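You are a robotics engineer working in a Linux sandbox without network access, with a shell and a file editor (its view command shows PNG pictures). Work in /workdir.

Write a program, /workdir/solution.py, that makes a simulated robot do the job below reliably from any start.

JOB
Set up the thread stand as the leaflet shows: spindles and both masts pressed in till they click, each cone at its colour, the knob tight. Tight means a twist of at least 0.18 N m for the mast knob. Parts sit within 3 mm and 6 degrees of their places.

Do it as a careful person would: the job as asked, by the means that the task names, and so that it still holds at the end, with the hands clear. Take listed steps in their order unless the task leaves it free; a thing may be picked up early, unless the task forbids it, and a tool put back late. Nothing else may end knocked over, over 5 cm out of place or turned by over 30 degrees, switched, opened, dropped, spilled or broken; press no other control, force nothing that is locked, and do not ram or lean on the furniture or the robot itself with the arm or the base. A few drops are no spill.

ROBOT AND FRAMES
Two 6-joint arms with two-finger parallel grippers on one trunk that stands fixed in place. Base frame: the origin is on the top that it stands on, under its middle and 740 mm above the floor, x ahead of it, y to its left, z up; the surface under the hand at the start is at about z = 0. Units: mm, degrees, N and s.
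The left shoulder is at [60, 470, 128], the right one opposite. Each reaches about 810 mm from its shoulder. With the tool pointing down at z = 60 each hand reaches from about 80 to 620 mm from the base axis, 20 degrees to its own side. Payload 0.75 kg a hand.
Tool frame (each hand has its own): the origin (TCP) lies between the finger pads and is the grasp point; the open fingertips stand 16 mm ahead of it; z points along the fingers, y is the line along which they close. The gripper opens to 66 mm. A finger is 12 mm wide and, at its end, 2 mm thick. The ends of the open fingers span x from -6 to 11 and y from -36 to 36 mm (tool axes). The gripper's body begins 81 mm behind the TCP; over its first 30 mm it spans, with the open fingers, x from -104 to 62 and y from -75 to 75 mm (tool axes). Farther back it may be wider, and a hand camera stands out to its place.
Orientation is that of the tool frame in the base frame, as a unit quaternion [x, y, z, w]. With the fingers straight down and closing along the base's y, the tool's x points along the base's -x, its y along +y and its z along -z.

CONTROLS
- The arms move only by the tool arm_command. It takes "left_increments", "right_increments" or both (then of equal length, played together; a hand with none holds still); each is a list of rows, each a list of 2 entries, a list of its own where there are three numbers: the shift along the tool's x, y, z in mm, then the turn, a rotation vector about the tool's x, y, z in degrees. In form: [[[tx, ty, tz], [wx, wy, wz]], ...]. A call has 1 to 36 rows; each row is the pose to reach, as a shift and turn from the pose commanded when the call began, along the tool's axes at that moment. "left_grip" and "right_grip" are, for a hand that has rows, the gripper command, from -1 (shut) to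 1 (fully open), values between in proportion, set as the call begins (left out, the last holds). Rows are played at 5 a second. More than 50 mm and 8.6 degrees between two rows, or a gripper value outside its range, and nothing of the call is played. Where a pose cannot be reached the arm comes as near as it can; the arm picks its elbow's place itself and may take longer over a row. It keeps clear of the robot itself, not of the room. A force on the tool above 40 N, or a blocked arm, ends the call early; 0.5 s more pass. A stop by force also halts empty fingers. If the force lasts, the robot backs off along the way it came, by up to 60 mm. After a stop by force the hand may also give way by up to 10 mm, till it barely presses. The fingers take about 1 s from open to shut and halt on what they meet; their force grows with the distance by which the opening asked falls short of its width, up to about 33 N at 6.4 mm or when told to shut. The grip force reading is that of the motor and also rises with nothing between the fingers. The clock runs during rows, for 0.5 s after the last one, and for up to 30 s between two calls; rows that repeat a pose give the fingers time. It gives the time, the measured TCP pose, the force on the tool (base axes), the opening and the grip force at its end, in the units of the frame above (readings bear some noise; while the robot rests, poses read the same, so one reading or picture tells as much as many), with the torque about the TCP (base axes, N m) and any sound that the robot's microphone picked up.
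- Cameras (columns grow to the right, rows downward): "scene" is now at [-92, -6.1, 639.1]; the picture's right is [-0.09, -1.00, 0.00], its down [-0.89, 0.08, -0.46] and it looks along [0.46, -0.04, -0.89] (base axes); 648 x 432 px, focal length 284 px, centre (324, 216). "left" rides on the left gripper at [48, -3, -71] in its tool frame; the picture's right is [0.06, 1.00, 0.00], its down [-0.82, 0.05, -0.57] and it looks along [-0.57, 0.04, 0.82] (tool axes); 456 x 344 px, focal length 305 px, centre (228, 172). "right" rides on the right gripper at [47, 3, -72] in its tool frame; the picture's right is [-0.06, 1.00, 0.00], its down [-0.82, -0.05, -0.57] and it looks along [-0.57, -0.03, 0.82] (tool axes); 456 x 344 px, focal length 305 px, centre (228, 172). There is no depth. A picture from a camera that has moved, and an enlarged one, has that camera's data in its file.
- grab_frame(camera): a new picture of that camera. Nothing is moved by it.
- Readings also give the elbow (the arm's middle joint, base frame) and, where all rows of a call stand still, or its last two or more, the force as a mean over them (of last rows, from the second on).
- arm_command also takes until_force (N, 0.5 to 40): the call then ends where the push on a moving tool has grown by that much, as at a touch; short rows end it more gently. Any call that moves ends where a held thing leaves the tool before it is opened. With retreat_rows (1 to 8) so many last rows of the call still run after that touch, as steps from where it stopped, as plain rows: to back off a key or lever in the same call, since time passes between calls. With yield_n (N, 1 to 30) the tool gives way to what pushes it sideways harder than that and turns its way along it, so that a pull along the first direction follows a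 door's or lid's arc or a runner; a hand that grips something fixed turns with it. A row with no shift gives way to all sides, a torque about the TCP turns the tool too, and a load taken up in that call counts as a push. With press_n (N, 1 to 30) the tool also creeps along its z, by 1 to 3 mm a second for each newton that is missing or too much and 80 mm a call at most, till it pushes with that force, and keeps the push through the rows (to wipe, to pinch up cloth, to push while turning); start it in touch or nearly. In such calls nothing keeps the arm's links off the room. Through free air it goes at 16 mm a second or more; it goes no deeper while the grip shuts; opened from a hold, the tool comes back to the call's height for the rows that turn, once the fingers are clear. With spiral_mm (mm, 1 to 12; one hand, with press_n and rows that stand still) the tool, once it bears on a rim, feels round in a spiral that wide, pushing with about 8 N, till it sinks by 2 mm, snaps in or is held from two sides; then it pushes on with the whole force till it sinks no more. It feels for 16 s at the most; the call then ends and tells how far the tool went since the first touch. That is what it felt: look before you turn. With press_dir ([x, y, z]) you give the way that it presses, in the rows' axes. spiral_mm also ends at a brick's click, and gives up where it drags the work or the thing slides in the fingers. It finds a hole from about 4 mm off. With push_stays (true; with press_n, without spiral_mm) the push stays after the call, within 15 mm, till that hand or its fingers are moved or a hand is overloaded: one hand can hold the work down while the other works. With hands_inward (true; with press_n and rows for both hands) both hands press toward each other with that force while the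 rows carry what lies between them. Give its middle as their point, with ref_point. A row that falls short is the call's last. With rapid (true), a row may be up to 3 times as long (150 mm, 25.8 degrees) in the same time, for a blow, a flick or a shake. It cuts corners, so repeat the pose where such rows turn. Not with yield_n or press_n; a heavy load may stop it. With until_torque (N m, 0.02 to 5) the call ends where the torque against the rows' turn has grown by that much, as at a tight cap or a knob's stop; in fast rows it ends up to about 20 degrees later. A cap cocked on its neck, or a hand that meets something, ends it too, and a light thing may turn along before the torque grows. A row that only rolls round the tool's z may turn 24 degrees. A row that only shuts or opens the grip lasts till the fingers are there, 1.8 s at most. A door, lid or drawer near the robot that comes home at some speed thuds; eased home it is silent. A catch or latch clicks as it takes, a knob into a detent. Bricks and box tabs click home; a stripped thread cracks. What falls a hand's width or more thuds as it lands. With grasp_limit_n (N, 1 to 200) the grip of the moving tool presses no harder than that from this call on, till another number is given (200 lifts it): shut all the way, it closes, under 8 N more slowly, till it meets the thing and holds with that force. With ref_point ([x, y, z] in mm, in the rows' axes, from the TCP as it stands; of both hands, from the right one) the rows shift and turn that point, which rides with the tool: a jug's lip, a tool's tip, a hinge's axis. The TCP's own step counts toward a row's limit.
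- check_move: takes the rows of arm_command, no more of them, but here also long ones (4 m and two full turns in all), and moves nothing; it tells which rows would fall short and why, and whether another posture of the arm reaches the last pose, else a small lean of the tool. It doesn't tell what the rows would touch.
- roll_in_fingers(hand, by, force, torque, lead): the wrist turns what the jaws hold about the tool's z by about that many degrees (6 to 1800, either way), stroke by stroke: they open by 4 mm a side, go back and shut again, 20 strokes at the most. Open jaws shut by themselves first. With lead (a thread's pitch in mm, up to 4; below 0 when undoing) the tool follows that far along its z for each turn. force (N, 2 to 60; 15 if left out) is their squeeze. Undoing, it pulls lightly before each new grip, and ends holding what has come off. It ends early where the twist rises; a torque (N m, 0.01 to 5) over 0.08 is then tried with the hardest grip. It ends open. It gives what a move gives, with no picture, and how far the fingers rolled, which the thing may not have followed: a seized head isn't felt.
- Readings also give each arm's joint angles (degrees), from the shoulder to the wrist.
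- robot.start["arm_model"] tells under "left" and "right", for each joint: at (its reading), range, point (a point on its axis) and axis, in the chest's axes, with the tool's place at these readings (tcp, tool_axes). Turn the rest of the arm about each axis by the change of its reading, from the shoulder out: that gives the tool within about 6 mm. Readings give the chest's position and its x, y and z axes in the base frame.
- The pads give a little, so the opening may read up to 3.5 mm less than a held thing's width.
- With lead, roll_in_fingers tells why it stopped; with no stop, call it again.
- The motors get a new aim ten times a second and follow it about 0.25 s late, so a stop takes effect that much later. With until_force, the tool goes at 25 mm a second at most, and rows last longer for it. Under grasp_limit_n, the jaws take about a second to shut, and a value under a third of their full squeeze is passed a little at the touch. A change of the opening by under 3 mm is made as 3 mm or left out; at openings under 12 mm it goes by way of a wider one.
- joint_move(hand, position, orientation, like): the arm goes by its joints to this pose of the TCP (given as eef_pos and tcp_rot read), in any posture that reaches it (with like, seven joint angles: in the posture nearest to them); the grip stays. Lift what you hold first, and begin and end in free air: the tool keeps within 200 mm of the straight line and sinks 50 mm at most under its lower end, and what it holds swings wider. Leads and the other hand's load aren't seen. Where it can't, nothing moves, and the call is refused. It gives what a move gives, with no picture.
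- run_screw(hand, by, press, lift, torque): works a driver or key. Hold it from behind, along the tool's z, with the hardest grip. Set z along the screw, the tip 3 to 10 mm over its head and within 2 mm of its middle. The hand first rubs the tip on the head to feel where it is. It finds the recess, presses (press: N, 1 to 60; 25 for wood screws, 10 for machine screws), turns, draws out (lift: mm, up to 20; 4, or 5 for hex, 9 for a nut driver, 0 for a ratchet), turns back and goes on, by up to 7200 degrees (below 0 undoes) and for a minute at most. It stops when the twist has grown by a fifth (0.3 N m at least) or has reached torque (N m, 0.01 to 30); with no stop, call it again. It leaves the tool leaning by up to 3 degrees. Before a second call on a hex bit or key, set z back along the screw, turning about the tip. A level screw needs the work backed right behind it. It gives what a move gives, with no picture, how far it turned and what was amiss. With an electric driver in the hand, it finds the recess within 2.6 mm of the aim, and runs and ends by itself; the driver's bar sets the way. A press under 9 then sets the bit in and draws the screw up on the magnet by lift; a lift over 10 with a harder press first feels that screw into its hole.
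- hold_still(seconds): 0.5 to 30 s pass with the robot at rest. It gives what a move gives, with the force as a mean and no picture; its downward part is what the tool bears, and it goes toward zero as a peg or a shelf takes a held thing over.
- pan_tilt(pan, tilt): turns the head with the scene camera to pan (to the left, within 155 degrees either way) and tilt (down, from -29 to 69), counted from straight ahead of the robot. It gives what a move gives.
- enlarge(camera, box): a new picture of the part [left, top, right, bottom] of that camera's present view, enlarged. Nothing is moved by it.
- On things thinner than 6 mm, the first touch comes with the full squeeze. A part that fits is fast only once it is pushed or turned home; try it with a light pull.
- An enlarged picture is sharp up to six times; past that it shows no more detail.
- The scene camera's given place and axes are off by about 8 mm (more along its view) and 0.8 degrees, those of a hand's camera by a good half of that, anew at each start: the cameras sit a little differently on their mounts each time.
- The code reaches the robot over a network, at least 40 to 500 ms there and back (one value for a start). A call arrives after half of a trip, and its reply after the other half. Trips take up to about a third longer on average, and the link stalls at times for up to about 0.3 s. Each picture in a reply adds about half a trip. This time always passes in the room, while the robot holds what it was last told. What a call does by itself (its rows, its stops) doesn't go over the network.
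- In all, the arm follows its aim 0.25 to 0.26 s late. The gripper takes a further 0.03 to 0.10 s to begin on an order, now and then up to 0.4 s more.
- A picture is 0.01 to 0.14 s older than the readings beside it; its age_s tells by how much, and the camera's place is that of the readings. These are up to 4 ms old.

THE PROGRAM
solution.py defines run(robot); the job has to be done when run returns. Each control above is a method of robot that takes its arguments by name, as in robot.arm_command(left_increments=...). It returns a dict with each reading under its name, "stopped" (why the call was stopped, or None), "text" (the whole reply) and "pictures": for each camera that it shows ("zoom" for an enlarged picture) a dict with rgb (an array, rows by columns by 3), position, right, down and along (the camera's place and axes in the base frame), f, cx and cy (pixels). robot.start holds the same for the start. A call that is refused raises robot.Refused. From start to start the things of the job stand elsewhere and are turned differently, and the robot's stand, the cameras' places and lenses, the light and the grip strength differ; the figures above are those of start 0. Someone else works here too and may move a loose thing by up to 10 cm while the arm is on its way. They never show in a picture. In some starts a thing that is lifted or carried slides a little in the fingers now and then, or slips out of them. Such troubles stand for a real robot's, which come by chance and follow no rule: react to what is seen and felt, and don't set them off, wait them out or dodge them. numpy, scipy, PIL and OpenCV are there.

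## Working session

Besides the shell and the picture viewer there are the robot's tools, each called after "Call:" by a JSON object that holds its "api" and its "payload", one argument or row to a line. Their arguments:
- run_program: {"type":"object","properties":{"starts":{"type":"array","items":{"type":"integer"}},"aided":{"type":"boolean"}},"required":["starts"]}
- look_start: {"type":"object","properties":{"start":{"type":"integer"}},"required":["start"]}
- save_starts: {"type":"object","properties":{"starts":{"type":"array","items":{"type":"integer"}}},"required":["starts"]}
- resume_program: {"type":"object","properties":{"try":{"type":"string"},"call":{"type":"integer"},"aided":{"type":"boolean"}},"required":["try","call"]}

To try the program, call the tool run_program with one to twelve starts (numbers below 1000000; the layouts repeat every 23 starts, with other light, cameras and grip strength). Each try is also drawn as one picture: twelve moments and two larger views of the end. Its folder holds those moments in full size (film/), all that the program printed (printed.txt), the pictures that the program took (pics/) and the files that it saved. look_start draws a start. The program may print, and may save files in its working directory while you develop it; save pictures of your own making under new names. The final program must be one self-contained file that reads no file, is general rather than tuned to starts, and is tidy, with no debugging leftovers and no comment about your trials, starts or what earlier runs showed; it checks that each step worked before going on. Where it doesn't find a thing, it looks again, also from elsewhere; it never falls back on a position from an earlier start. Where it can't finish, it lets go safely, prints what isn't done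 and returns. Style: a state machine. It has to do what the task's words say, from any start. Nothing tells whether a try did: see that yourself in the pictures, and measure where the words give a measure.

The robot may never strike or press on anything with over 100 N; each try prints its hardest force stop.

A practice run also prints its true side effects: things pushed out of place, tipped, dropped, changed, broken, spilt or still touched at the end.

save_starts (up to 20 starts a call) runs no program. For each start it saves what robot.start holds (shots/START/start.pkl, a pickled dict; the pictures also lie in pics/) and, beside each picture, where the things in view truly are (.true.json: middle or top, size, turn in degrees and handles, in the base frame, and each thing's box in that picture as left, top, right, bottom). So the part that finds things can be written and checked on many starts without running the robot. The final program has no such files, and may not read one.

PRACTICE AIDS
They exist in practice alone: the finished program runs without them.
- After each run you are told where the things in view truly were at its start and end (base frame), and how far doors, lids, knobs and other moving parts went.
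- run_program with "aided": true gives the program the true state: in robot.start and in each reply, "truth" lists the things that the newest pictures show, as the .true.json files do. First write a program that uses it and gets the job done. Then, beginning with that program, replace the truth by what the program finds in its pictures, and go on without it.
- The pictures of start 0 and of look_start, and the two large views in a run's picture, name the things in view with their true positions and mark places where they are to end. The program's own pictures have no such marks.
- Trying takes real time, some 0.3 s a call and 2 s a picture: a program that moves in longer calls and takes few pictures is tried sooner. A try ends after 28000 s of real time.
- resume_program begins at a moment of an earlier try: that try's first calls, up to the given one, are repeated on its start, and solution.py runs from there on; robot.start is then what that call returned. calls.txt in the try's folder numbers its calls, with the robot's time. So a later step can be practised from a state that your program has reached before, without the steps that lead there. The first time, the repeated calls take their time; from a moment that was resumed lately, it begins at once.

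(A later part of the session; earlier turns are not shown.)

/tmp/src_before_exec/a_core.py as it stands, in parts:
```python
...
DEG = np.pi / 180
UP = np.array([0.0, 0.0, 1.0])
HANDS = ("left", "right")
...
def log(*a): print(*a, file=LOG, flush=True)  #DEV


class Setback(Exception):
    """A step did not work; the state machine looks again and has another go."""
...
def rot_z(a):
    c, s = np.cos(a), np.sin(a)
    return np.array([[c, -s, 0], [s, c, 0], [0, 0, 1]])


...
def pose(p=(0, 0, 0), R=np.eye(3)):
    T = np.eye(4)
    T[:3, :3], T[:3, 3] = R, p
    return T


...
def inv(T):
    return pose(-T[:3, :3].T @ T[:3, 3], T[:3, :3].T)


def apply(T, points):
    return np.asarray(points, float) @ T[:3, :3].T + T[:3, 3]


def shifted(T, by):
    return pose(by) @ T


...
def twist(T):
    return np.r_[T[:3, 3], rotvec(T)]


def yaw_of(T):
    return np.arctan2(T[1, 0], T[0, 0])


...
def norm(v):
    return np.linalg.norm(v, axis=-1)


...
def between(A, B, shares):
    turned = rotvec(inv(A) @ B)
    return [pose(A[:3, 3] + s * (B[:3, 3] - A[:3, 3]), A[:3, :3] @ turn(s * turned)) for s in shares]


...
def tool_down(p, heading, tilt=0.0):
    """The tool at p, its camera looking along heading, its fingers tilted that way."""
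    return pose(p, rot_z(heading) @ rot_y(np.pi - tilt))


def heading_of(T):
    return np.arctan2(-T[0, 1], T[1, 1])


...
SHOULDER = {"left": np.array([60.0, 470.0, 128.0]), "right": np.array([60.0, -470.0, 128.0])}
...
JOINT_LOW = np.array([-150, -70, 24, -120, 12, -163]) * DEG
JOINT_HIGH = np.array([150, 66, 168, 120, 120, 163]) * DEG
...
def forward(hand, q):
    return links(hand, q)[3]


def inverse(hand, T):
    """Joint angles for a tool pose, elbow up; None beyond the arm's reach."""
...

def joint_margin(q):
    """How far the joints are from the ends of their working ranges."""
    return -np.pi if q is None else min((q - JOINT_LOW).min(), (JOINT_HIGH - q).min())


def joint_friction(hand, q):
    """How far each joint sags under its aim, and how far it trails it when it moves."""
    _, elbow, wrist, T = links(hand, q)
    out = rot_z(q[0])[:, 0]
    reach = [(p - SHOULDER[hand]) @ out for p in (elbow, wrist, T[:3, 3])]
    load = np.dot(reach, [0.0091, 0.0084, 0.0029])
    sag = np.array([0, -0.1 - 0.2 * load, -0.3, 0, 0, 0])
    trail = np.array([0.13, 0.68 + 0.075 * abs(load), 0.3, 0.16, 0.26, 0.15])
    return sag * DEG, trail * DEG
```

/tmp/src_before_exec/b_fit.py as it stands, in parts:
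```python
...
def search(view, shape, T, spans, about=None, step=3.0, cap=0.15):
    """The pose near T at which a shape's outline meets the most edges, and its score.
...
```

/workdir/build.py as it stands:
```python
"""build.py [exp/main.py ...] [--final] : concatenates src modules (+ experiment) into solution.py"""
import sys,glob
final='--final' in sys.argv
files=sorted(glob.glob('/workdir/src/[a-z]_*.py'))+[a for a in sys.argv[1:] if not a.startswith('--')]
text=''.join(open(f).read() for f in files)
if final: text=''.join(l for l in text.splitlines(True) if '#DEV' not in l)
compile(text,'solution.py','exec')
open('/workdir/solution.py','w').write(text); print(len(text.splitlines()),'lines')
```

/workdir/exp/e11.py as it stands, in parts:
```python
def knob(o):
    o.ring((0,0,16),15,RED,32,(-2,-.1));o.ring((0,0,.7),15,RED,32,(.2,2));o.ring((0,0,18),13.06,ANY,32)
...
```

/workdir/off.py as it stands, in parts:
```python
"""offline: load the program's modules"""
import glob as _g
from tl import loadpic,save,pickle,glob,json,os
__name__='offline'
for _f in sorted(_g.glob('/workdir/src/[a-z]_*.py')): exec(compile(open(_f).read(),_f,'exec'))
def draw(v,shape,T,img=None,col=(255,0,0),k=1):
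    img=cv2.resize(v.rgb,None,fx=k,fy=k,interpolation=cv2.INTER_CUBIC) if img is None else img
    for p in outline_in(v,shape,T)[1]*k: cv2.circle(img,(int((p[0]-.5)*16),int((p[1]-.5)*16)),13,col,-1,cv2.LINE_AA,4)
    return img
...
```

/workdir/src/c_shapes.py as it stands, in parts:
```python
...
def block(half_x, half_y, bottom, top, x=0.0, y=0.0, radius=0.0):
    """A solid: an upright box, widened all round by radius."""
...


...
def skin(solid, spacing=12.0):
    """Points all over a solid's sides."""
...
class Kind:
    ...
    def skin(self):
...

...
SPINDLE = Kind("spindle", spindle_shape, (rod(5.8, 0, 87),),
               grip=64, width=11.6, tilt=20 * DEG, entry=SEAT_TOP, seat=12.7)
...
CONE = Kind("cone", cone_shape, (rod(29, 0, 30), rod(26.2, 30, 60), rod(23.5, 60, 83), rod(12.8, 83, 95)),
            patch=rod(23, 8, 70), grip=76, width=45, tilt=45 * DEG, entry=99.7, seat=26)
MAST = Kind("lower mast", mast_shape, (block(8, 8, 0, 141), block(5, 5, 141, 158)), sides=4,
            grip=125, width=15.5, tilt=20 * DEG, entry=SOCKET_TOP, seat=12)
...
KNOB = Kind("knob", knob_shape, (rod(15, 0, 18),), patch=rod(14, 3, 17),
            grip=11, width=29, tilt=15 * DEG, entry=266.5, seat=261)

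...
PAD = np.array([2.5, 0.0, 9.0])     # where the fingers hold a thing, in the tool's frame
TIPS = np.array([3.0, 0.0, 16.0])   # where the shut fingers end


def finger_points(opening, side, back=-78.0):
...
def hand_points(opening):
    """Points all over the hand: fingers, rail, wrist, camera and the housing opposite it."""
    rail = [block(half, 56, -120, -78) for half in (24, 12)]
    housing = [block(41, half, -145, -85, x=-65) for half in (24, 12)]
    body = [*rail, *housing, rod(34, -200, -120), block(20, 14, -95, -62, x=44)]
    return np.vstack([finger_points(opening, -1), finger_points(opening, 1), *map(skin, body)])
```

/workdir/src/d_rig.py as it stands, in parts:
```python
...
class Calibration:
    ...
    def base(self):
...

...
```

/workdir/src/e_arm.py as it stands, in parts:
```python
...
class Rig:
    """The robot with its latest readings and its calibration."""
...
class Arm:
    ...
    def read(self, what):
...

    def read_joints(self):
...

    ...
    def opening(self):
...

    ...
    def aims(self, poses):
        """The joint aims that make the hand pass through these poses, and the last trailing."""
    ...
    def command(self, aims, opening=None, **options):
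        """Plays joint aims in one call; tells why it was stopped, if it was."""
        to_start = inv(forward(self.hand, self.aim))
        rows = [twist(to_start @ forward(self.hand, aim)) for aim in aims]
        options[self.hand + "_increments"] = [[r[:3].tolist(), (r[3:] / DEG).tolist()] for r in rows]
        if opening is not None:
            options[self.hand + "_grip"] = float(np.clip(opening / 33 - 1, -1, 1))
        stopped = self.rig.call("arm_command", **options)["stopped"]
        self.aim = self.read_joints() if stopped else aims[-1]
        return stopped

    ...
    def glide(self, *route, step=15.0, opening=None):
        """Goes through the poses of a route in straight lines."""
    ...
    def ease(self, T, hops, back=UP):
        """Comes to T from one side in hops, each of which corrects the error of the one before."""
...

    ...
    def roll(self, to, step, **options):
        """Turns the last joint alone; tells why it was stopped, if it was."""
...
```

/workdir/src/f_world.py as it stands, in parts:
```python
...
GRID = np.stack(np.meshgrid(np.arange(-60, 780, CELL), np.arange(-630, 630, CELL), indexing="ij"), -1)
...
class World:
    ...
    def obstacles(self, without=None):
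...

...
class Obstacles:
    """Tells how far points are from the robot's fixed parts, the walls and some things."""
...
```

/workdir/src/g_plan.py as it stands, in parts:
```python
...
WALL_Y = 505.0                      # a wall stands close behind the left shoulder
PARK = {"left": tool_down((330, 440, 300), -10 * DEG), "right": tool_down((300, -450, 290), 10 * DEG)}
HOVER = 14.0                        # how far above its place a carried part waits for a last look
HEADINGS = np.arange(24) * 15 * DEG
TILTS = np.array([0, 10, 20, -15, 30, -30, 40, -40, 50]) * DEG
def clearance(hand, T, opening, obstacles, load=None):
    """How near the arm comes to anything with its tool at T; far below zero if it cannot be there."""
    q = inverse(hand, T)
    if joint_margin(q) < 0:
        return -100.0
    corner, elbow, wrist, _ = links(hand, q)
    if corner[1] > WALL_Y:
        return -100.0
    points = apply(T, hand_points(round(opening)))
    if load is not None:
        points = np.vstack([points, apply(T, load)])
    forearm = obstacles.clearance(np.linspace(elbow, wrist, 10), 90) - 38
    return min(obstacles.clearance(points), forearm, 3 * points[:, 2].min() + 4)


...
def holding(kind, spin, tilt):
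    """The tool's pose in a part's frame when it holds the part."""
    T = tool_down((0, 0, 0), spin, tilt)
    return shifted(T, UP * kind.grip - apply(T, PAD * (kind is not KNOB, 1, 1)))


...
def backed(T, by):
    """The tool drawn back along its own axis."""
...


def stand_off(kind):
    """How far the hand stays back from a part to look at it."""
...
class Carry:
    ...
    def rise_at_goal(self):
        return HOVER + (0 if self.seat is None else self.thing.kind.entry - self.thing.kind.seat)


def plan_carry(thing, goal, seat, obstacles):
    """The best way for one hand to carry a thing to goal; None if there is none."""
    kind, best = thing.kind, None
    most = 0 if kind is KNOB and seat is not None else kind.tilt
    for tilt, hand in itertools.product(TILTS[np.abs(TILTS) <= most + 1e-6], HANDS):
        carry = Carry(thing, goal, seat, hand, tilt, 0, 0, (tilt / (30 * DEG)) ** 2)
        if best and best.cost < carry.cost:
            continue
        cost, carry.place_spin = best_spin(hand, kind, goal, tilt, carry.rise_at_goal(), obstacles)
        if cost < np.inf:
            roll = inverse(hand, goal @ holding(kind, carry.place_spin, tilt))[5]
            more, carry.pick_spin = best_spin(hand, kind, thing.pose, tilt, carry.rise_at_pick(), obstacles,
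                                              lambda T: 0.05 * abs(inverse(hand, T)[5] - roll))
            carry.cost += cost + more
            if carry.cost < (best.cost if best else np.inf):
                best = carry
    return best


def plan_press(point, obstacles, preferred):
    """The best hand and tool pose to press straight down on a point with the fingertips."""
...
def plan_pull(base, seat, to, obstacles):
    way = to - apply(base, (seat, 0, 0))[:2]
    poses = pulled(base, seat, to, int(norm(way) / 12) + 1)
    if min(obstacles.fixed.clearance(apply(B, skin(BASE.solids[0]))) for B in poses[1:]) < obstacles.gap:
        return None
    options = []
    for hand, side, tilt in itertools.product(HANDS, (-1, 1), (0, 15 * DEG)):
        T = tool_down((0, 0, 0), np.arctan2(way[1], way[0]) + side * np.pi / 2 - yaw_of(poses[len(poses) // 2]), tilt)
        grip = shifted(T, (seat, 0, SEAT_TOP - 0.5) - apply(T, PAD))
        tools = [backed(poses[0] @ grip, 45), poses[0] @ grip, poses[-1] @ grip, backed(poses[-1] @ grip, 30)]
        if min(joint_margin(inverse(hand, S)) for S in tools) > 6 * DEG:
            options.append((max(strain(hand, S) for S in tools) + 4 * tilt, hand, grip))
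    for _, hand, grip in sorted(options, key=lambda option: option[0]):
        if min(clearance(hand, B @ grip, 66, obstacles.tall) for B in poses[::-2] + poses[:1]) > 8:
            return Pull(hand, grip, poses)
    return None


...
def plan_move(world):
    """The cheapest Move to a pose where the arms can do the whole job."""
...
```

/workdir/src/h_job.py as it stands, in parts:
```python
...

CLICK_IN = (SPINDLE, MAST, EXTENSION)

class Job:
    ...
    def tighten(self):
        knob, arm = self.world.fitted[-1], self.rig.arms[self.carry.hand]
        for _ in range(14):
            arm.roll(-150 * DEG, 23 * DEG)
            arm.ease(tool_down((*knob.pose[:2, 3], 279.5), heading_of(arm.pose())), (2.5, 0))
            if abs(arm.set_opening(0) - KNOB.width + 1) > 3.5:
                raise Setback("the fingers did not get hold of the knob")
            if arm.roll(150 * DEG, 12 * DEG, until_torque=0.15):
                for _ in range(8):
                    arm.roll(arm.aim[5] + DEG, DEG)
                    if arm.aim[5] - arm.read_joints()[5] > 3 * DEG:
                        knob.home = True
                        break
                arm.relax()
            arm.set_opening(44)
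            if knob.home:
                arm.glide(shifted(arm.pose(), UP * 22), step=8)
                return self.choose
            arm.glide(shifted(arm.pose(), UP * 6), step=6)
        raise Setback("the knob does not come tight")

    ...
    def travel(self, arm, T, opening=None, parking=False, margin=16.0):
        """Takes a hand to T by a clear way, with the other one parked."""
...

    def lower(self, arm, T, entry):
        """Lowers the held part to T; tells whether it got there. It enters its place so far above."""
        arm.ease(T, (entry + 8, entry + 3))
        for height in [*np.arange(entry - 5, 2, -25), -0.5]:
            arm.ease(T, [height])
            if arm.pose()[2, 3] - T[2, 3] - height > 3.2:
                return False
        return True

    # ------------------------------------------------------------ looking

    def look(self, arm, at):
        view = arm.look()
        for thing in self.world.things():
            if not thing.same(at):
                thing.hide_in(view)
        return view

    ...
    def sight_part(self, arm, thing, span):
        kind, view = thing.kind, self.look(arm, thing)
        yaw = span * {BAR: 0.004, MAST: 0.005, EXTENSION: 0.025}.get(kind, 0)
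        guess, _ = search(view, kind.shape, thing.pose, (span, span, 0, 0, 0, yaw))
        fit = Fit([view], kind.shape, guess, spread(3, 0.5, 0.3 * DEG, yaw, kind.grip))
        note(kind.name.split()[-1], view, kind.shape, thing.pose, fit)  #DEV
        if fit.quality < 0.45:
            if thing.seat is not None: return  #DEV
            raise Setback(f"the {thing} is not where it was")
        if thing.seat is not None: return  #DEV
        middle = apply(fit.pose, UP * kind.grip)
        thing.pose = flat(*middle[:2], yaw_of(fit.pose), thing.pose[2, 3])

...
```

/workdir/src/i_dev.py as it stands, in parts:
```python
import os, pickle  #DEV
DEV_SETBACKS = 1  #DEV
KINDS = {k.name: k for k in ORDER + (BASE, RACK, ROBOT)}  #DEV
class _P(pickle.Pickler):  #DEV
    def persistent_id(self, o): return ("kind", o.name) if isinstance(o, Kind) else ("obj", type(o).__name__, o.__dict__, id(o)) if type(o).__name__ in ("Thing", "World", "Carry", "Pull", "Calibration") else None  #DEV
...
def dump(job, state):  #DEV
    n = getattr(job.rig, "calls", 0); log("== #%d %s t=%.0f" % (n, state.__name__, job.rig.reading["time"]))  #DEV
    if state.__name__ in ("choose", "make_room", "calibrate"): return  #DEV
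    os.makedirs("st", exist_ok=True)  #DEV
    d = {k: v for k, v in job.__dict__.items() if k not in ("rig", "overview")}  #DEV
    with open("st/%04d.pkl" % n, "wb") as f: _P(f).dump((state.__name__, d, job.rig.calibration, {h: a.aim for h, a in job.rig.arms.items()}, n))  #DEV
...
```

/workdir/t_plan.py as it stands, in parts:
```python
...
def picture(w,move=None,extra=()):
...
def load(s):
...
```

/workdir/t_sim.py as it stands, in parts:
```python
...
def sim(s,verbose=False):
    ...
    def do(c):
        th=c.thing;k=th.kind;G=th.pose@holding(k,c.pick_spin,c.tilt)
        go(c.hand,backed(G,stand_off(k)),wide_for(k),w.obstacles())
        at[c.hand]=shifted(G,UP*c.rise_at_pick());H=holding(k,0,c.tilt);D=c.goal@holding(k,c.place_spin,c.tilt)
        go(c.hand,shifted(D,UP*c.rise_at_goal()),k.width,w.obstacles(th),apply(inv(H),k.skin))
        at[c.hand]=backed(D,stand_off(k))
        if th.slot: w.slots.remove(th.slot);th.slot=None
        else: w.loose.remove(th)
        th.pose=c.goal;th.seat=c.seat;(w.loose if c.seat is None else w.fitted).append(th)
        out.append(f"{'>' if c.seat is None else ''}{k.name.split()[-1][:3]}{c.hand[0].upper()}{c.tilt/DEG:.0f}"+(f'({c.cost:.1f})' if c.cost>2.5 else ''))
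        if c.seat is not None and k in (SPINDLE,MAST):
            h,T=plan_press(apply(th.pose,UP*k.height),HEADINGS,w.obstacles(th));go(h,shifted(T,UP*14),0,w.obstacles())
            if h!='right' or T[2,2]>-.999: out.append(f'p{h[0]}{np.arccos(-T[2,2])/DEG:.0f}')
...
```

```bash
cd /workdir; python3 - <<'EOF'
s=open('src/a_core.py').read()
a=s.index("def joint_margin(q)"); b=s.index("def joint_friction")
s=s[:a]+'''def joint_room(q):
    """How far each joint is from the ends of its range, and the arm from folding onto itself."""
    folded = 0.22 * q[1] + q[2] + 0.3 * q[4] * np.cos(q[3])
    return np.r_[np.minimum(q - JOINT_LOW, JOINT_HIGH - q), 161 * DEG - folded]


def joint_margin(q):
    return -np.pi if q is None else joint_room(q).min()


'''+s[b:]
open('src/a_core.py','w').write(s)
s=open('src/g_plan.py').read()
s=s.replace('''    q = inverse(hand, T)
    room = np.minimum(q - JOINT_LOW, JOINT_HIGH - q) / DEG
    return float(np.sum(np.maximum(1 - room / (20, 10, 30, 40, 20, 50), 0) ** 2 * (1, 1, 3, 1, 1, 1)))
''','''    room = joint_room(inverse(hand, T)) / DEG
    return float(np.sum(np.maximum(1 - room / (20, 10, 30, 40, 20, 50, 10), 0) ** 2 * (1, 1, 3, 1, 1, 1, 3)))
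''')
s=s.replace('''    most = 0 if kind is KNOB and seat is not None else kind.tilt
''','').replace("np.abs(TILTS) <= most + 1e-6","np.abs(TILTS) <= kind.tilt + 1e-6")
s=s.replace("apply(T, PAD * (kind is not KNOB, 1, 1))","apply(T, PAD)")
s=s.replace("    return HOVER + (0","    return HOVER + (0")
open('src/g_plan.py','w').write(s)
s=open('src/c_shapes.py').read()
s=s.replace("grip=11, width=29, tilt=15 * DEG","grip=12, width=29, tilt=30 * DEG").replace("grip=76, width=45, tilt=45 * DEG","grip=76, width=45, tilt=50 * DEG")
open('src/c_shapes.py','w').write(s)
s=open('t_sim.py').read()
s=s.replace("plan_press(apply(th.pose,UP*k.height),HEADINGS,w.obstacles(th))","plan_press(apply(th.pose,UP*k.height),w.obstacles(th),c.hand)").replace("(SPINDLE,MAST)","CLICK_IN").replace("n<30","n<23").replace("at[c.hand]=backed(D,stand_off(k))","at[c.hand]=backed(D,stand_off(k)-8)")
s=s.replace("out.append(f\"{'>'","if c.seat is None or c.cost>2.5 or k in (CONE,KNOB): out.append(f\"{'>'")
open('t_sim.py','w').write(s)
EOF
export OMP_NUM_THREADS=1; (timeout 500 python3 t_sim.py $(seq 0 2 22) > /tmp/a.txt 2>&1 & timeout 500 python3 t_sim.py $(seq 1 2 22) > /tmp/b.txt 2>&1; wait); cat /tmp/a.txt /tmp/b.txt | cut -c1-200
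```

```text
0 47s pullr pr10 >conL-30 conL40 conL10 conL10 conR0 pr10 FAIL no hand can get the knob to its place
2 12s >holR0 >barL0 pulll pr10 holL20(2.7) >conL0 conL50(3.5) conL20 conL10 conR-15 pr10 knoR10
4 15s >knoR0 >holL0 >barR0 pullr pullr pulll pr10 conL40 conL30 conL20 conL-30 pr10 knoR10
6 12s >holR0 pulll >conL10 conL50(3.1) conL20 conL0 conR0 knoR10
8 12s >barR0 pulll pulll holR-15(2.9) holR-30(4.8) >conL-15 conL30 conL10 conL0 conR10 pr10 knoR-15
10 11s >barR0 pullr pullr pulll pr10 holR20(2.6) holR-30(3.0) conL-40 conL20 conL10 conL10 knoR-30
12 12s pullr pr10 holR-30(3.3) holR10(4.1) >conL-30 conL30 conL-15 conL0 conR-15 pr10 missing knob
14 33s >holR0 >barR0 pullr pr10 FAIL no hand can get the cone holder to its place
16 11s >barR0 pullr pr10 conL40(3.0) conL30 conL10 conL0 pr10 knoR10(2.7)
18 12s >barR0 pulll pullr holR-15(2.7) conL30 conL30 conL30 conL20 knoR-30
20 12s >holR0 >barR0 pulll pullr pr10 holR-15(2.5) >conL-15 conL30 conL-30 conL0 conR0 pr10 knoR-30
22 41s >extR0 pullr pr10 >holR-30(4.1) >conL-40(4.5) conL50(3.0) conL-30 conL10 conR0 FAIL no hand can get the knob to its place
1 11s >barR0 pulll pullr conL30 conL-30 conL20 conL20 knoR10
3 45s >holR0 pulll >conL-40(4.4) conL40 conL-15 conL0 conR10 FAIL no hand can get the knob to its place
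5 11s pullr pr10 holR-15(2.7) >conL-30 conL40 conL20 conL10 conR0 pr10 knoR10
7 14s >holR0 >holL0 >barR0 pulll pullr pullr conL40 conL20 conL10 conL10 knoR-15
9 12s >barR0 pullr holR-30(3.4) conR40(2.7) conR40 conL30 conL20 pr10 knoR-30(3.2)
11 13s >holR0 >barR0 pulll >conL-15 conL40 conL-30 conL0 conR0 pr10 knoR10
13 12s >barL0 pullr pullr pr10 holR-15(3.3) holR20(3.0) conL-40(2.6) conL20 conL-30 conL0 pr10 knoR-30
15 12s >barR0 pullr pullr pr10 holR20(2.6) conL-40 conL20 conL-15 conL0 pr10 knoR-15
17 10s pullr pulll pr10 holR20(2.6) holR-30(4.3) >conL10 conL40(3.0) conL-30 conL0 conR0 missing knob
19 12s >barL0 pulll pullr conL30 conL-40(3.7) conL20 conL20 knoR-30(3.1)
21 10s pulll pr10 holR-30(3.2) >conL0 conL50(3.0) conL20 conL10 conR0 pr10 knoR10
```

```bash
cd /workdir; cat > exp/c1.py <<'EOF'
import re
def run(robot):
    rig=Rig(robot); R=rig.arms['right']
    R.glide(PARK['right'],step=35,opening=50); rig.arms['left'].glide(PARK['left'],step=35)
    C=forward('right',R.aim); c=SHOULDER['right']*(1,1,0)
    def edge(z,b,tilt,rel):
        u=rot_z(b*DEG)[:,0]; rs=np.arange(270,70,-10); P=[tool_down(c+u*r+UP*z,(b+rel)*DEG,tilt*DEG) for r in rs]
        if joint_margin(inverse('right',P[0]))<-3*DEG: return '  .'
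        rows=[twist(inv(C)@T) for T in [shifted(between(C,P[0],[.5])[0],UP*60)]+P]
        t=robot.check_move(right_increments=[[x[:3].tolist(),(x[3:]/DEG).tolist()] for x in rows])['text']
        m=re.search(r"row (\d+): ([^;]*); short by ([\d.]+)",t)
        return '  -' if not m else '%3d'%(rs[int(m[1])-2]+float(m[3])) if 'body' in m[2] else '  j'
    for z in (19,85):
        log('z',z,'tilt0 by bearing',*[edge(z,b,0,90) for b in range(-40,111,10)])
        log('z',z,'tilt-30 by bearing',*[edge(z,b,-30,0) for b in range(-40,111,10)])
        for b in (0,42):
            for tilt in (-45,-30,-15,0,15,30,45): log('z%3d b%3d t%3d'%(z,b,tilt),*[edge(z,b,tilt,rel) for rel in range(-160,161,20)])
EOF
python3 build.py exp/c1.py
```

```text
1923 lines
```

Call:
{"api": "run_program", "payload": {
  "starts": [0]
}}

```text
start 0: the program ran to its end; ended at 42 s after 516 calls; force stops 0; side effects: none; picture: runs/027_start0/film.png
truly, at the start (base frame, mm): thread stand base middle [294.0, -5.0, 20.0], turned -90.0 degrees; cone holder middle [444.0, -402.0, 16.0], turned 111.0 degrees; overlock cone middle [271.0, 283.0, 48.0], turned -175.0 degrees; cone holder middle [156.0, -182.0, 16.0], turned -148.0 degrees; overlock cone middle [40.0, 164.0, 48.0], turned -158.0 degrees; cone holder middle [509.0, -138.0, 16.0], turned 128.0 degrees; overlock cone middle [347.0, 401.0, 48.0], turned -19.0 degrees; cone holder middle [261.0, -520.0, 16.0], turned 113.0 degrees; overlock cone middle [163.0, 339.0, 48.0], turned -9.0 degrees; thread guide bar middle [175.0, 41.0, 7.0], turned 85.0 degrees; spindle middle [370.0, -265.0, 59.0], turned -100.0 degrees; spindle middle [363.0, -302.0, 59.0], turned -100.0 degrees; spindle middle [356.0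, -340.0, 59.0], turned -100.0 degrees; spindle middle [349.0, -377.0, 59.0], turned -100.0 degrees; lower mast middle [342.0, -416.0, 83.0], turned -100.0 degrees; mast extension middle [240.0, -306.0, 58.0], turned -77.0 degrees
truly, at the end (base frame, mm): thread stand base middle [294.0, -5.0, 20.0], turned -90.0 degrees; cone holder middle [444.0, -402.0, 16.0], turned 111.0 degrees; overlock cone middle [271.0, 283.0, 48.0], turned -175.0 degrees; cone holder middle [156.0, -182.0, 16.0], turned -148.0 degrees; overlock cone middle [40.0, 164.0, 48.0], turned -158.0 degrees; cone holder middle [509.0, -138.0, 16.0], turned 128.0 degrees; overlock cone middle [347.0, 401.0, 48.0], turned -19.0 degrees; cone holder middle [261.0, -520.0, 16.0], turned 113.0 degrees; overlock cone middle [163.0, 339.0, 48.0], turned -9.0 degrees; thread guide bar middle [175.0, 41.0, 7.0], turned 85.0 degrees; spindle middle [370.0, -265.0, 59.0], turned -100.0 degrees; spindle middle [363.0, -302.0, 59.0], turned -100.0 degrees; spindle middle [356.0, -340.0, 59.0], turned -100.0 degrees; spindle middle [349.0, -377.0, 59.0], turned -100.0 degrees; lower mast middle [342.0, -416.0, 83.0], turned -100.0 degrees; mast extension middle [240.0, -306.0, 58.0], turned -77.0 degrees
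```

```bash
cd /workdir; cat runs/027_start0/log.txt
```

```text
z 19 tilt0 by bearing 169 169 169 167 162 165 167 169 171 168 166 162 160 165   j   j
z 19 tilt-30 by bearing 120 119 120 120 117 120 121 120 119 121 121 117 115 119 120 119
z 19 b  0 t-45 267 219 216 192 171 146 137 126 114 125 136 147 170 192 215 220 265
z 19 b  0 t-30 264 215 204 192 176 155 142 130 117 128 142 153 169 192 201 217 262
z 19 b  0 t-15 234 205 185 189 176 161 154 139 124 138 151 159 172 188 191 204 231
z 19 b  0 t  0 156 162 163 165 162 165 164 151 138 151 163 164 167 162 165 163 160
z 19 b  0 t 15   . 151 158 170 185 189 182 186 190 190 180 184 187 175 160 152   .
z 19 b  0 t 30   . 140 151 169 192 198 201 201   . 204 198 202 191 176 154 142   .
z 19 b  0 t 45   . 134 145 170 192 212 218 211   . 216 215 215 191 171 147 135   .
z 19 b 42 t-45 269 230 216 195 164 151 141 128 117 124 137 149 160 189 213 228 341
z 19 b 42 t-30 264 206 210 194 168 159 145 131 119 127 141 155 167 191 209 207   j
z 19 b 42 t-15 235 189 197 191 170 167 157 139 126 135 153 166 171 191 197 191   j
z 19 b 42 t  0 156 165 175 172 170 175 168 153 140 150 166 175 172 170 175 169   j
z 19 b 42 t 15   . 150 165 170 189 196 181 189 200 195 179 195 191 170 166 155   .
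z 19 b 42 t 30   . 139 154 166 191 209 206 201   . 208 204 208 194 166 158 143   .
z 19 b 42 t 45   . 134 148 160 191 212 226 214   . 216 227 216 195 166 150 139   .
z 85 tilt0 by bearing 150 152 152 148 144 145 149 149 150 148 146 142 141 148   j   j
z 85 tilt-30 by bearing 130 130 131 130 128 129 132 131 131 131 129 126 125 129 130 130
z 85 b  0 t-45 267 213 152 152 146 140 141 137 129 135 139 140 143 146 151 214 261
z 85 b  0 t-30 181 139 142 146 144 140 140 135 128 134 138 139 141 142 146 147 183
z 85 b  0 t-15 143 136 141 143 143 141 140 133 124 132 138 139 143 142 143 141 146
z 85 b  0 t  0 127 135 139 142 142 144 142 133 122 131 138 141 144 142 142 138 129
z 85 b  0 t 15 127 134 138 140 142 145 144 135 124 132 139 142 145 143 142 138 128
z 85 b  0 t 30   . 134 138 142 144 148 148 139 132 136 143 145 148 144 140 137   .
z 85 b  0 t 45   . 135 137 143 149 154 170 163   . 162 159 154 155 146 139 138   .
z 85 b 42 t-45 259 204 160 157 152 150 149 143 132 140 148 151 148 156 159 205   j
z 85 b 42 t-30 180 144 153 154 150 151 147 141 131 137 146 149 150 152 152 148   j
z 85 b 42 t-15 143 140 149 153 151 150 145 138 129 135 144 151 150 151 151 144   j
z 85 b 42 t  0 127 139 148 152 152 151 145 135 126 133 144 151 151 151 148 142   j
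z 85 b 42 t 15 128 139 148 150 153 152 147 137 126 134 145 153 154 150 148 141   j
z 85 b 42 t 30   . 140 147 150 155 155 150 139 132 136 149 155 155 150 147 143   .
z 85 b 42 t 45   . 144 148 150 158 162 171 164   . 163 160 161 159 150 147 145   .
```

```bash
cd /workdir; cat > t_chk5.py <<'EOF'
from off import *
from scipy.optimize import differential_evolution
edge,free=pickle.load(open('/tmp/edge.pkl','rb'))
S=SHOULDER['right']
Ts=[T for k,T in edge if k<340]
for l in open('runs/027_start0/log.txt'):
    if l[6:7]=='b' or l[5:6]=='b':
        z,b,t=int(l[1:4]),int(l[6:9]),int(l[11:14])
        for rel,r in zip(range(-160,161,20),l[14:].split()):
            if r.isdigit() and int(r)<300: Ts.append(tool_down(S*(1,1,0)+rot_z(b*DEG)[:,0]*int(r)+UP*z,(b+rel)*DEG,t*DEG))
Ts=np.array([T for T in Ts if (q:=inverse('right',T)) is not None and np.minimum(q-JOINT_LOW,JOINT_HIGH-q).min()>0]);print(len(Ts))
def slack(p):
    x0,x1,y,z0,z1,R0,slope,rw,yt=p
    pts=np.array([(x,s*y,z) for x in (x0,x1) for s in (-1,0,1) for z in (z0,z1)]+[(0,s*yt,16) for s in (-1,1)]+[(0,0,-200)])
    P=np.einsum('nij,kj->nki',Ts[:,:3,:3],pts)+Ts[:,None,:3,3]
    d=norm(P[...,:2]-S[:2])-R0+slope*P[...,2]; d[:,-1]-=rw
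    return d.min(1)
r=differential_evolution(lambda p:np.mean(np.abs(slack(p))**2),[(-110,0),(0,70),(20,90),(-200,-90),(-100,-30),(80,200),(0,.6),(0,90),(0,50)],seed=0,maxiter=150,tol=1e-4)
print(r.x.round(2),np.percentile(slack(r.x),[0,5,25,50,75,95,100]))
EOF
python3 t_chk5.py
```

```text
625
[ -58.85   45.41   55.2  -200.    -54.14  134.13    0.48   63.27   40.91] [-50.5  -24.98  -8.62  -0.35   9.38  22.17  47.5 ]
```

```bash
cd /workdir; cat > t_chk6.py <<'EOF'
exec(open('t_chk5.py').read().split('def slack')[0])
obs=Obstacles([],np.full(GRID.shape[:2],500.))
Ts=[T for T in Ts if obs.clearance(apply(T,hand_points(50)))>4]
Q=np.array([inverse('right',T) for T in Ts]);print(len(Q))
for name,f in dict(a=lambda q:[1,q[1],q[4]*np.cos(q[3])],b=lambda q:[1,q[1],q[4]*np.cos(q[3]),abs(np.sin(q[5]))],c=lambda q:[1,q[1],q[4]*np.cos(q[3]),abs(np.sin(q[5])),np.cos(q[5]),q[4]]).items():
    X=np.array([f(q) for q in Q]);c=np.linalg.lstsq(X,Q[:,2],rcond=None)[0];print(name,c.round(3).tolist(),np.percentile((Q[:,2]-X@c)/DEG,[0,2,10,50,90,100]))
for t in (0,-15,-30,-40):
  for z in (21,45):
    q=inverse('right',tool_down(S*(1,1,0)+rot_z(.73)[:,0]*139+UP*z,.73,t*DEG));print(t,z,q/DEG,(q[2]-np.dot(f(q),c))/DEG,obs.clearance(apply(forward('right',q),hand_points(50))))
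EOF
python3 t_chk6.py
```

```text
625
521
a [2.838, -0.238, -0.297] [-7.88 -5.21 -1.87  0.06  2.04  5.92]
b [2.862, -0.259, -0.309, -0.03] [-8.   -5.72 -1.88  0.15  1.93  5.88]
c [2.845, -0.267, -0.346, -0.029, -0.001, 0.048] [-8.21 -5.58 -1.89  0.11  1.96  5.23]
0 21 [ 41.83 -27.01 159.23  -0.    47.78   0.  ] 3.358481622948395 3.14505
0 45 [ 41.83 -32.06 156.38  -0.    55.68   0.  ] 1.5196702199664749 20.14505
-15 21 [ 41.83 -13.79 150.85   0.    57.94   0.  ] 1.544266527431794 19.860725
-15 45 [ 41.83 -18.47 148.63   0.    64.84   0.  ] 0.13835255997557053 22.23798
-30 21 [ 41.83  -1.29 142.95   0.    68.34   0.  ] 0.08861910124858631 17.001587
-30 45 [ 41.83  -5.76 141.41   0.    74.36   0.  ] -0.8552502183272107 21.956453
-40 21 [ 41.83   6.71 138.03   0.    75.26   0.  ] -0.6308213717579645 15.690872
-40 45 [ 41.83   2.32 136.95   0.    80.73   0.  ] -1.2480004656613506 23.024296
```

```bash
cd /workdir; python3 - <<'EOF'
s=open('src/a_core.py').read()
s=s.replace("161 * DEG - folded","167 * DEG - folded")
open('src/a_core.py','w').write(s)
s=open('src/g_plan.py').read()
s=s.replace("(20, 10, 30, 40, 20, 50, 10), 0) ** 2 * (1, 1, 3, 1, 1, 1, 3)","(20, 10, 30, 40, 20, 50, 12), 0) ** 2 * (1, 1, 3, 1, 1, 1, 2)")
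s=s.replace('''    return min(obstacles.clearance(points), forearm, 3 * points[:, 2].min() + 4)
''','''    rail = apply(T, skin(RAIL))
    shoulder = (norm(rail[:, :2] - SHOULDER[hand][:2]) + np.maximum(rail[:, 2] - 200, 0)).min() - SHOULDER_ROOM
    return min(obstacles.clearance(points), forearm, shoulder, 3 * points[:, 2].min() + 4)
''').replace("PARK = {","SHOULDER_ROOM = 116.0               # the controller keeps the hand this far from its shoulder\nPARK = {",1)
open('src/g_plan.py','w').write(s)
s=open('src/c_shapes.py').read()
s=s.replace('''    rail = [block(half, 56, -120, -78) for half in (24, 12)]
    housing = [block(41, half, -145, -85, x=-65) for half in (24, 12)]
    body = [*rail, *housing,''','''    housing = [block(41, half, -145, -85, x=-65) for half in (24, 12)]
    body = [RAIL, block(12, 56, -120, -78), *housing,''').replace('''where the shut fingers end
''','''where the shut fingers end
RAIL = block(24, 56, -120, -78)     # the fingers slide along it
''')
open('src/c_shapes.py','w').write(s)
EOF
cat > t_why.py <<'EOF'
from t_plan import *
w=load(14);m=plan_move(w);print([(str(t),t.pose[:2,3].round()) for t in w.loose],m.end[:2,3],yaw_of(m.end)/DEG,w.base.pose[:2,3])
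cv2.imwrite('view/m.png',cv2.resize(picture(w,m),None,fx=1.5,fy=1.5)[...,::-1])
EOF
export OMP_NUM_THREADS=1; (timeout 500 python3 t_sim.py 0 3 22 9 > /tmp/a.txt 2>&1 & timeout 500 python3 t_sim.py 14 19 5 > /tmp/b.txt 2>&1; wait); cat /tmp/a.txt /tmp/b.txt | cut -c1-200; python3 t_why.py
```

```text
0 8s pullr pr10 >conL-30 conL40 conL10 conL10 conR0 pr10 knoR-30(2.6)
3 8s >holR0 pulll >conL-40 conL40 conL-15 conL0 conR10 knoR-30
22 8s >extR0 pullr pr10 >conL-30 conL50(3.0) conL-30 conL10 conR0 knoR-30(2.5)
9 8s >barR0 pullr conR40(2.7) conR40 conL30 conL20 pr10 knoR-15
14 11s >holR0 >barR0 pullr pr10 holR-30(3.5) conR30 conL30 conL-40 conL20 pr10 knoR10
19 12s >barL0 pulll pullr conL30 conL-30 conL20 conL20 knoR-15
5 10s pullr pr10 >conL-30 conL40 conL20 conL10 conR0 pr10 knoR10
[('knob', array([ 307., -511.])), ('cone holder', array([  84., -329.])), ('cone holder', array([ 238., -264.])), ('cone holder', array([  48., -178.])), ('cone holder', array([ 269., -145.])), ('guide bar', array([188., -14.])), ('mast extension', array([ 331., -420.])), ('orange cone', array([292., 140.])), ('teal cone', array([280., 265.])), ('yellow cone', array([114., 342.])), ('purple cone', array([307., 393.]))] [266.63 -76.13] -168.9988968561726 [433.63  -8.48]
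```

```bash
cd /workdir; python3 - <<'EOF'
s=open('src/h_job.py').read()
a=s.index("    def lower(self"); b=s.index("    # ------------------------------------------------------------ looking")
s=s[:a]+'''    def lower(self, arm, T, entry):
        """Lowers the held part to T; tells whether it got there. It enters its place so far above."""
        arm.ease(T, (entry + 8, entry + 3))
        height, stride = arm.pose()[2, 3] - T[2, 3], 8
        while height > 2 or stride == 8:
            before, wanted = height, max(height - stride, -1)
            arm.ease(T, [wanted])
            height = arm.pose()[2, 3] - T[2, 3]
            if stride == 5 and before - height < 1.2:
                return height < (min(5, entry / 2) or 5)
            stride = 25 if height - wanted < 2.5 else 5
        return True

'''+s[b:]
s=s.replace('''        knob, arm = self.world.fitted[-1], self.rig.arms[self.carry.hand]
        for _ in range(14):
            arm.roll(-150 * DEG, 23 * DEG)
            arm.ease(tool_down((*knob.pose[:2, 3], 279.5), heading_of(arm.pose())), (2.5, 0))
''','''        knob = self.world.fitted[-1]
        hand = min(HANDS, key=lambda hand: norm(knob.pose[:3, 3] - SHOULDER[hand]))
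        arm, out = self.rig.arms[hand], knob.pose[:3, 3] - SHOULDER[hand]
        hold = np.r_[knob.pose[:2, 3], KNOB.seat + 18.5]
        self.travel(arm, tool_down(hold + UP * 20, np.arctan2(out[1], out[0])), 46)
        self.sight_part(arm, knob, 3)
        hold[:2] = knob.pose[:2, 3]
        for _ in range(14):
            arm.roll(-150 * DEG, 23 * DEG)
            arm.ease(tool_down(hold, heading_of(arm.pose())), (2.5, 0))
''')
s=s.replace('''            if thing.seat is not None: return  #DEV
            raise Setback(f"the {thing} is not where it was")
        if thing.seat is not None: return  #DEV
''','''            if thing.seat is not None: return  #DEV
            raise Setback(f"the {thing} is not where it was")
        if thing.seat is not None and span == 4: return  #DEV
''')
open('src/h_job.py','w').write(s)
s=open('src/e_arm.py').read()
s=s.replace('''        self.aim = self.read_joints() if stopped else aims[-1]
''','''        TRACE.append((self.hand, self.aim, np.array(aims), self.read_joints(), self.read("wrist_force") + self.read("moment"), stopped, self.opening(), self.rig.calls))  #DEV
        self.aim = self.read_joints() if stopped else aims[-1]
''')
open('src/e_arm.py','w').write(s)
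s=open('src/i_dev.py').read()
s=s.replace("DEV_SETBACKS = 1  #DEV\n","DEV_SETBACKS = 1  #DEV\nTRACE = []  #DEV\n").replace('''    os.makedirs("st", exist_ok=True)  #DEV
''','''    os.makedirs("st", exist_ok=True); pickle.dump(TRACE, open("trace.pkl", "wb"))  #DEV
''')
open('src/i_dev.py','w').write(s)
EOF
python3 build.py; rm resume.pkl
```

```text
1921 lines
```

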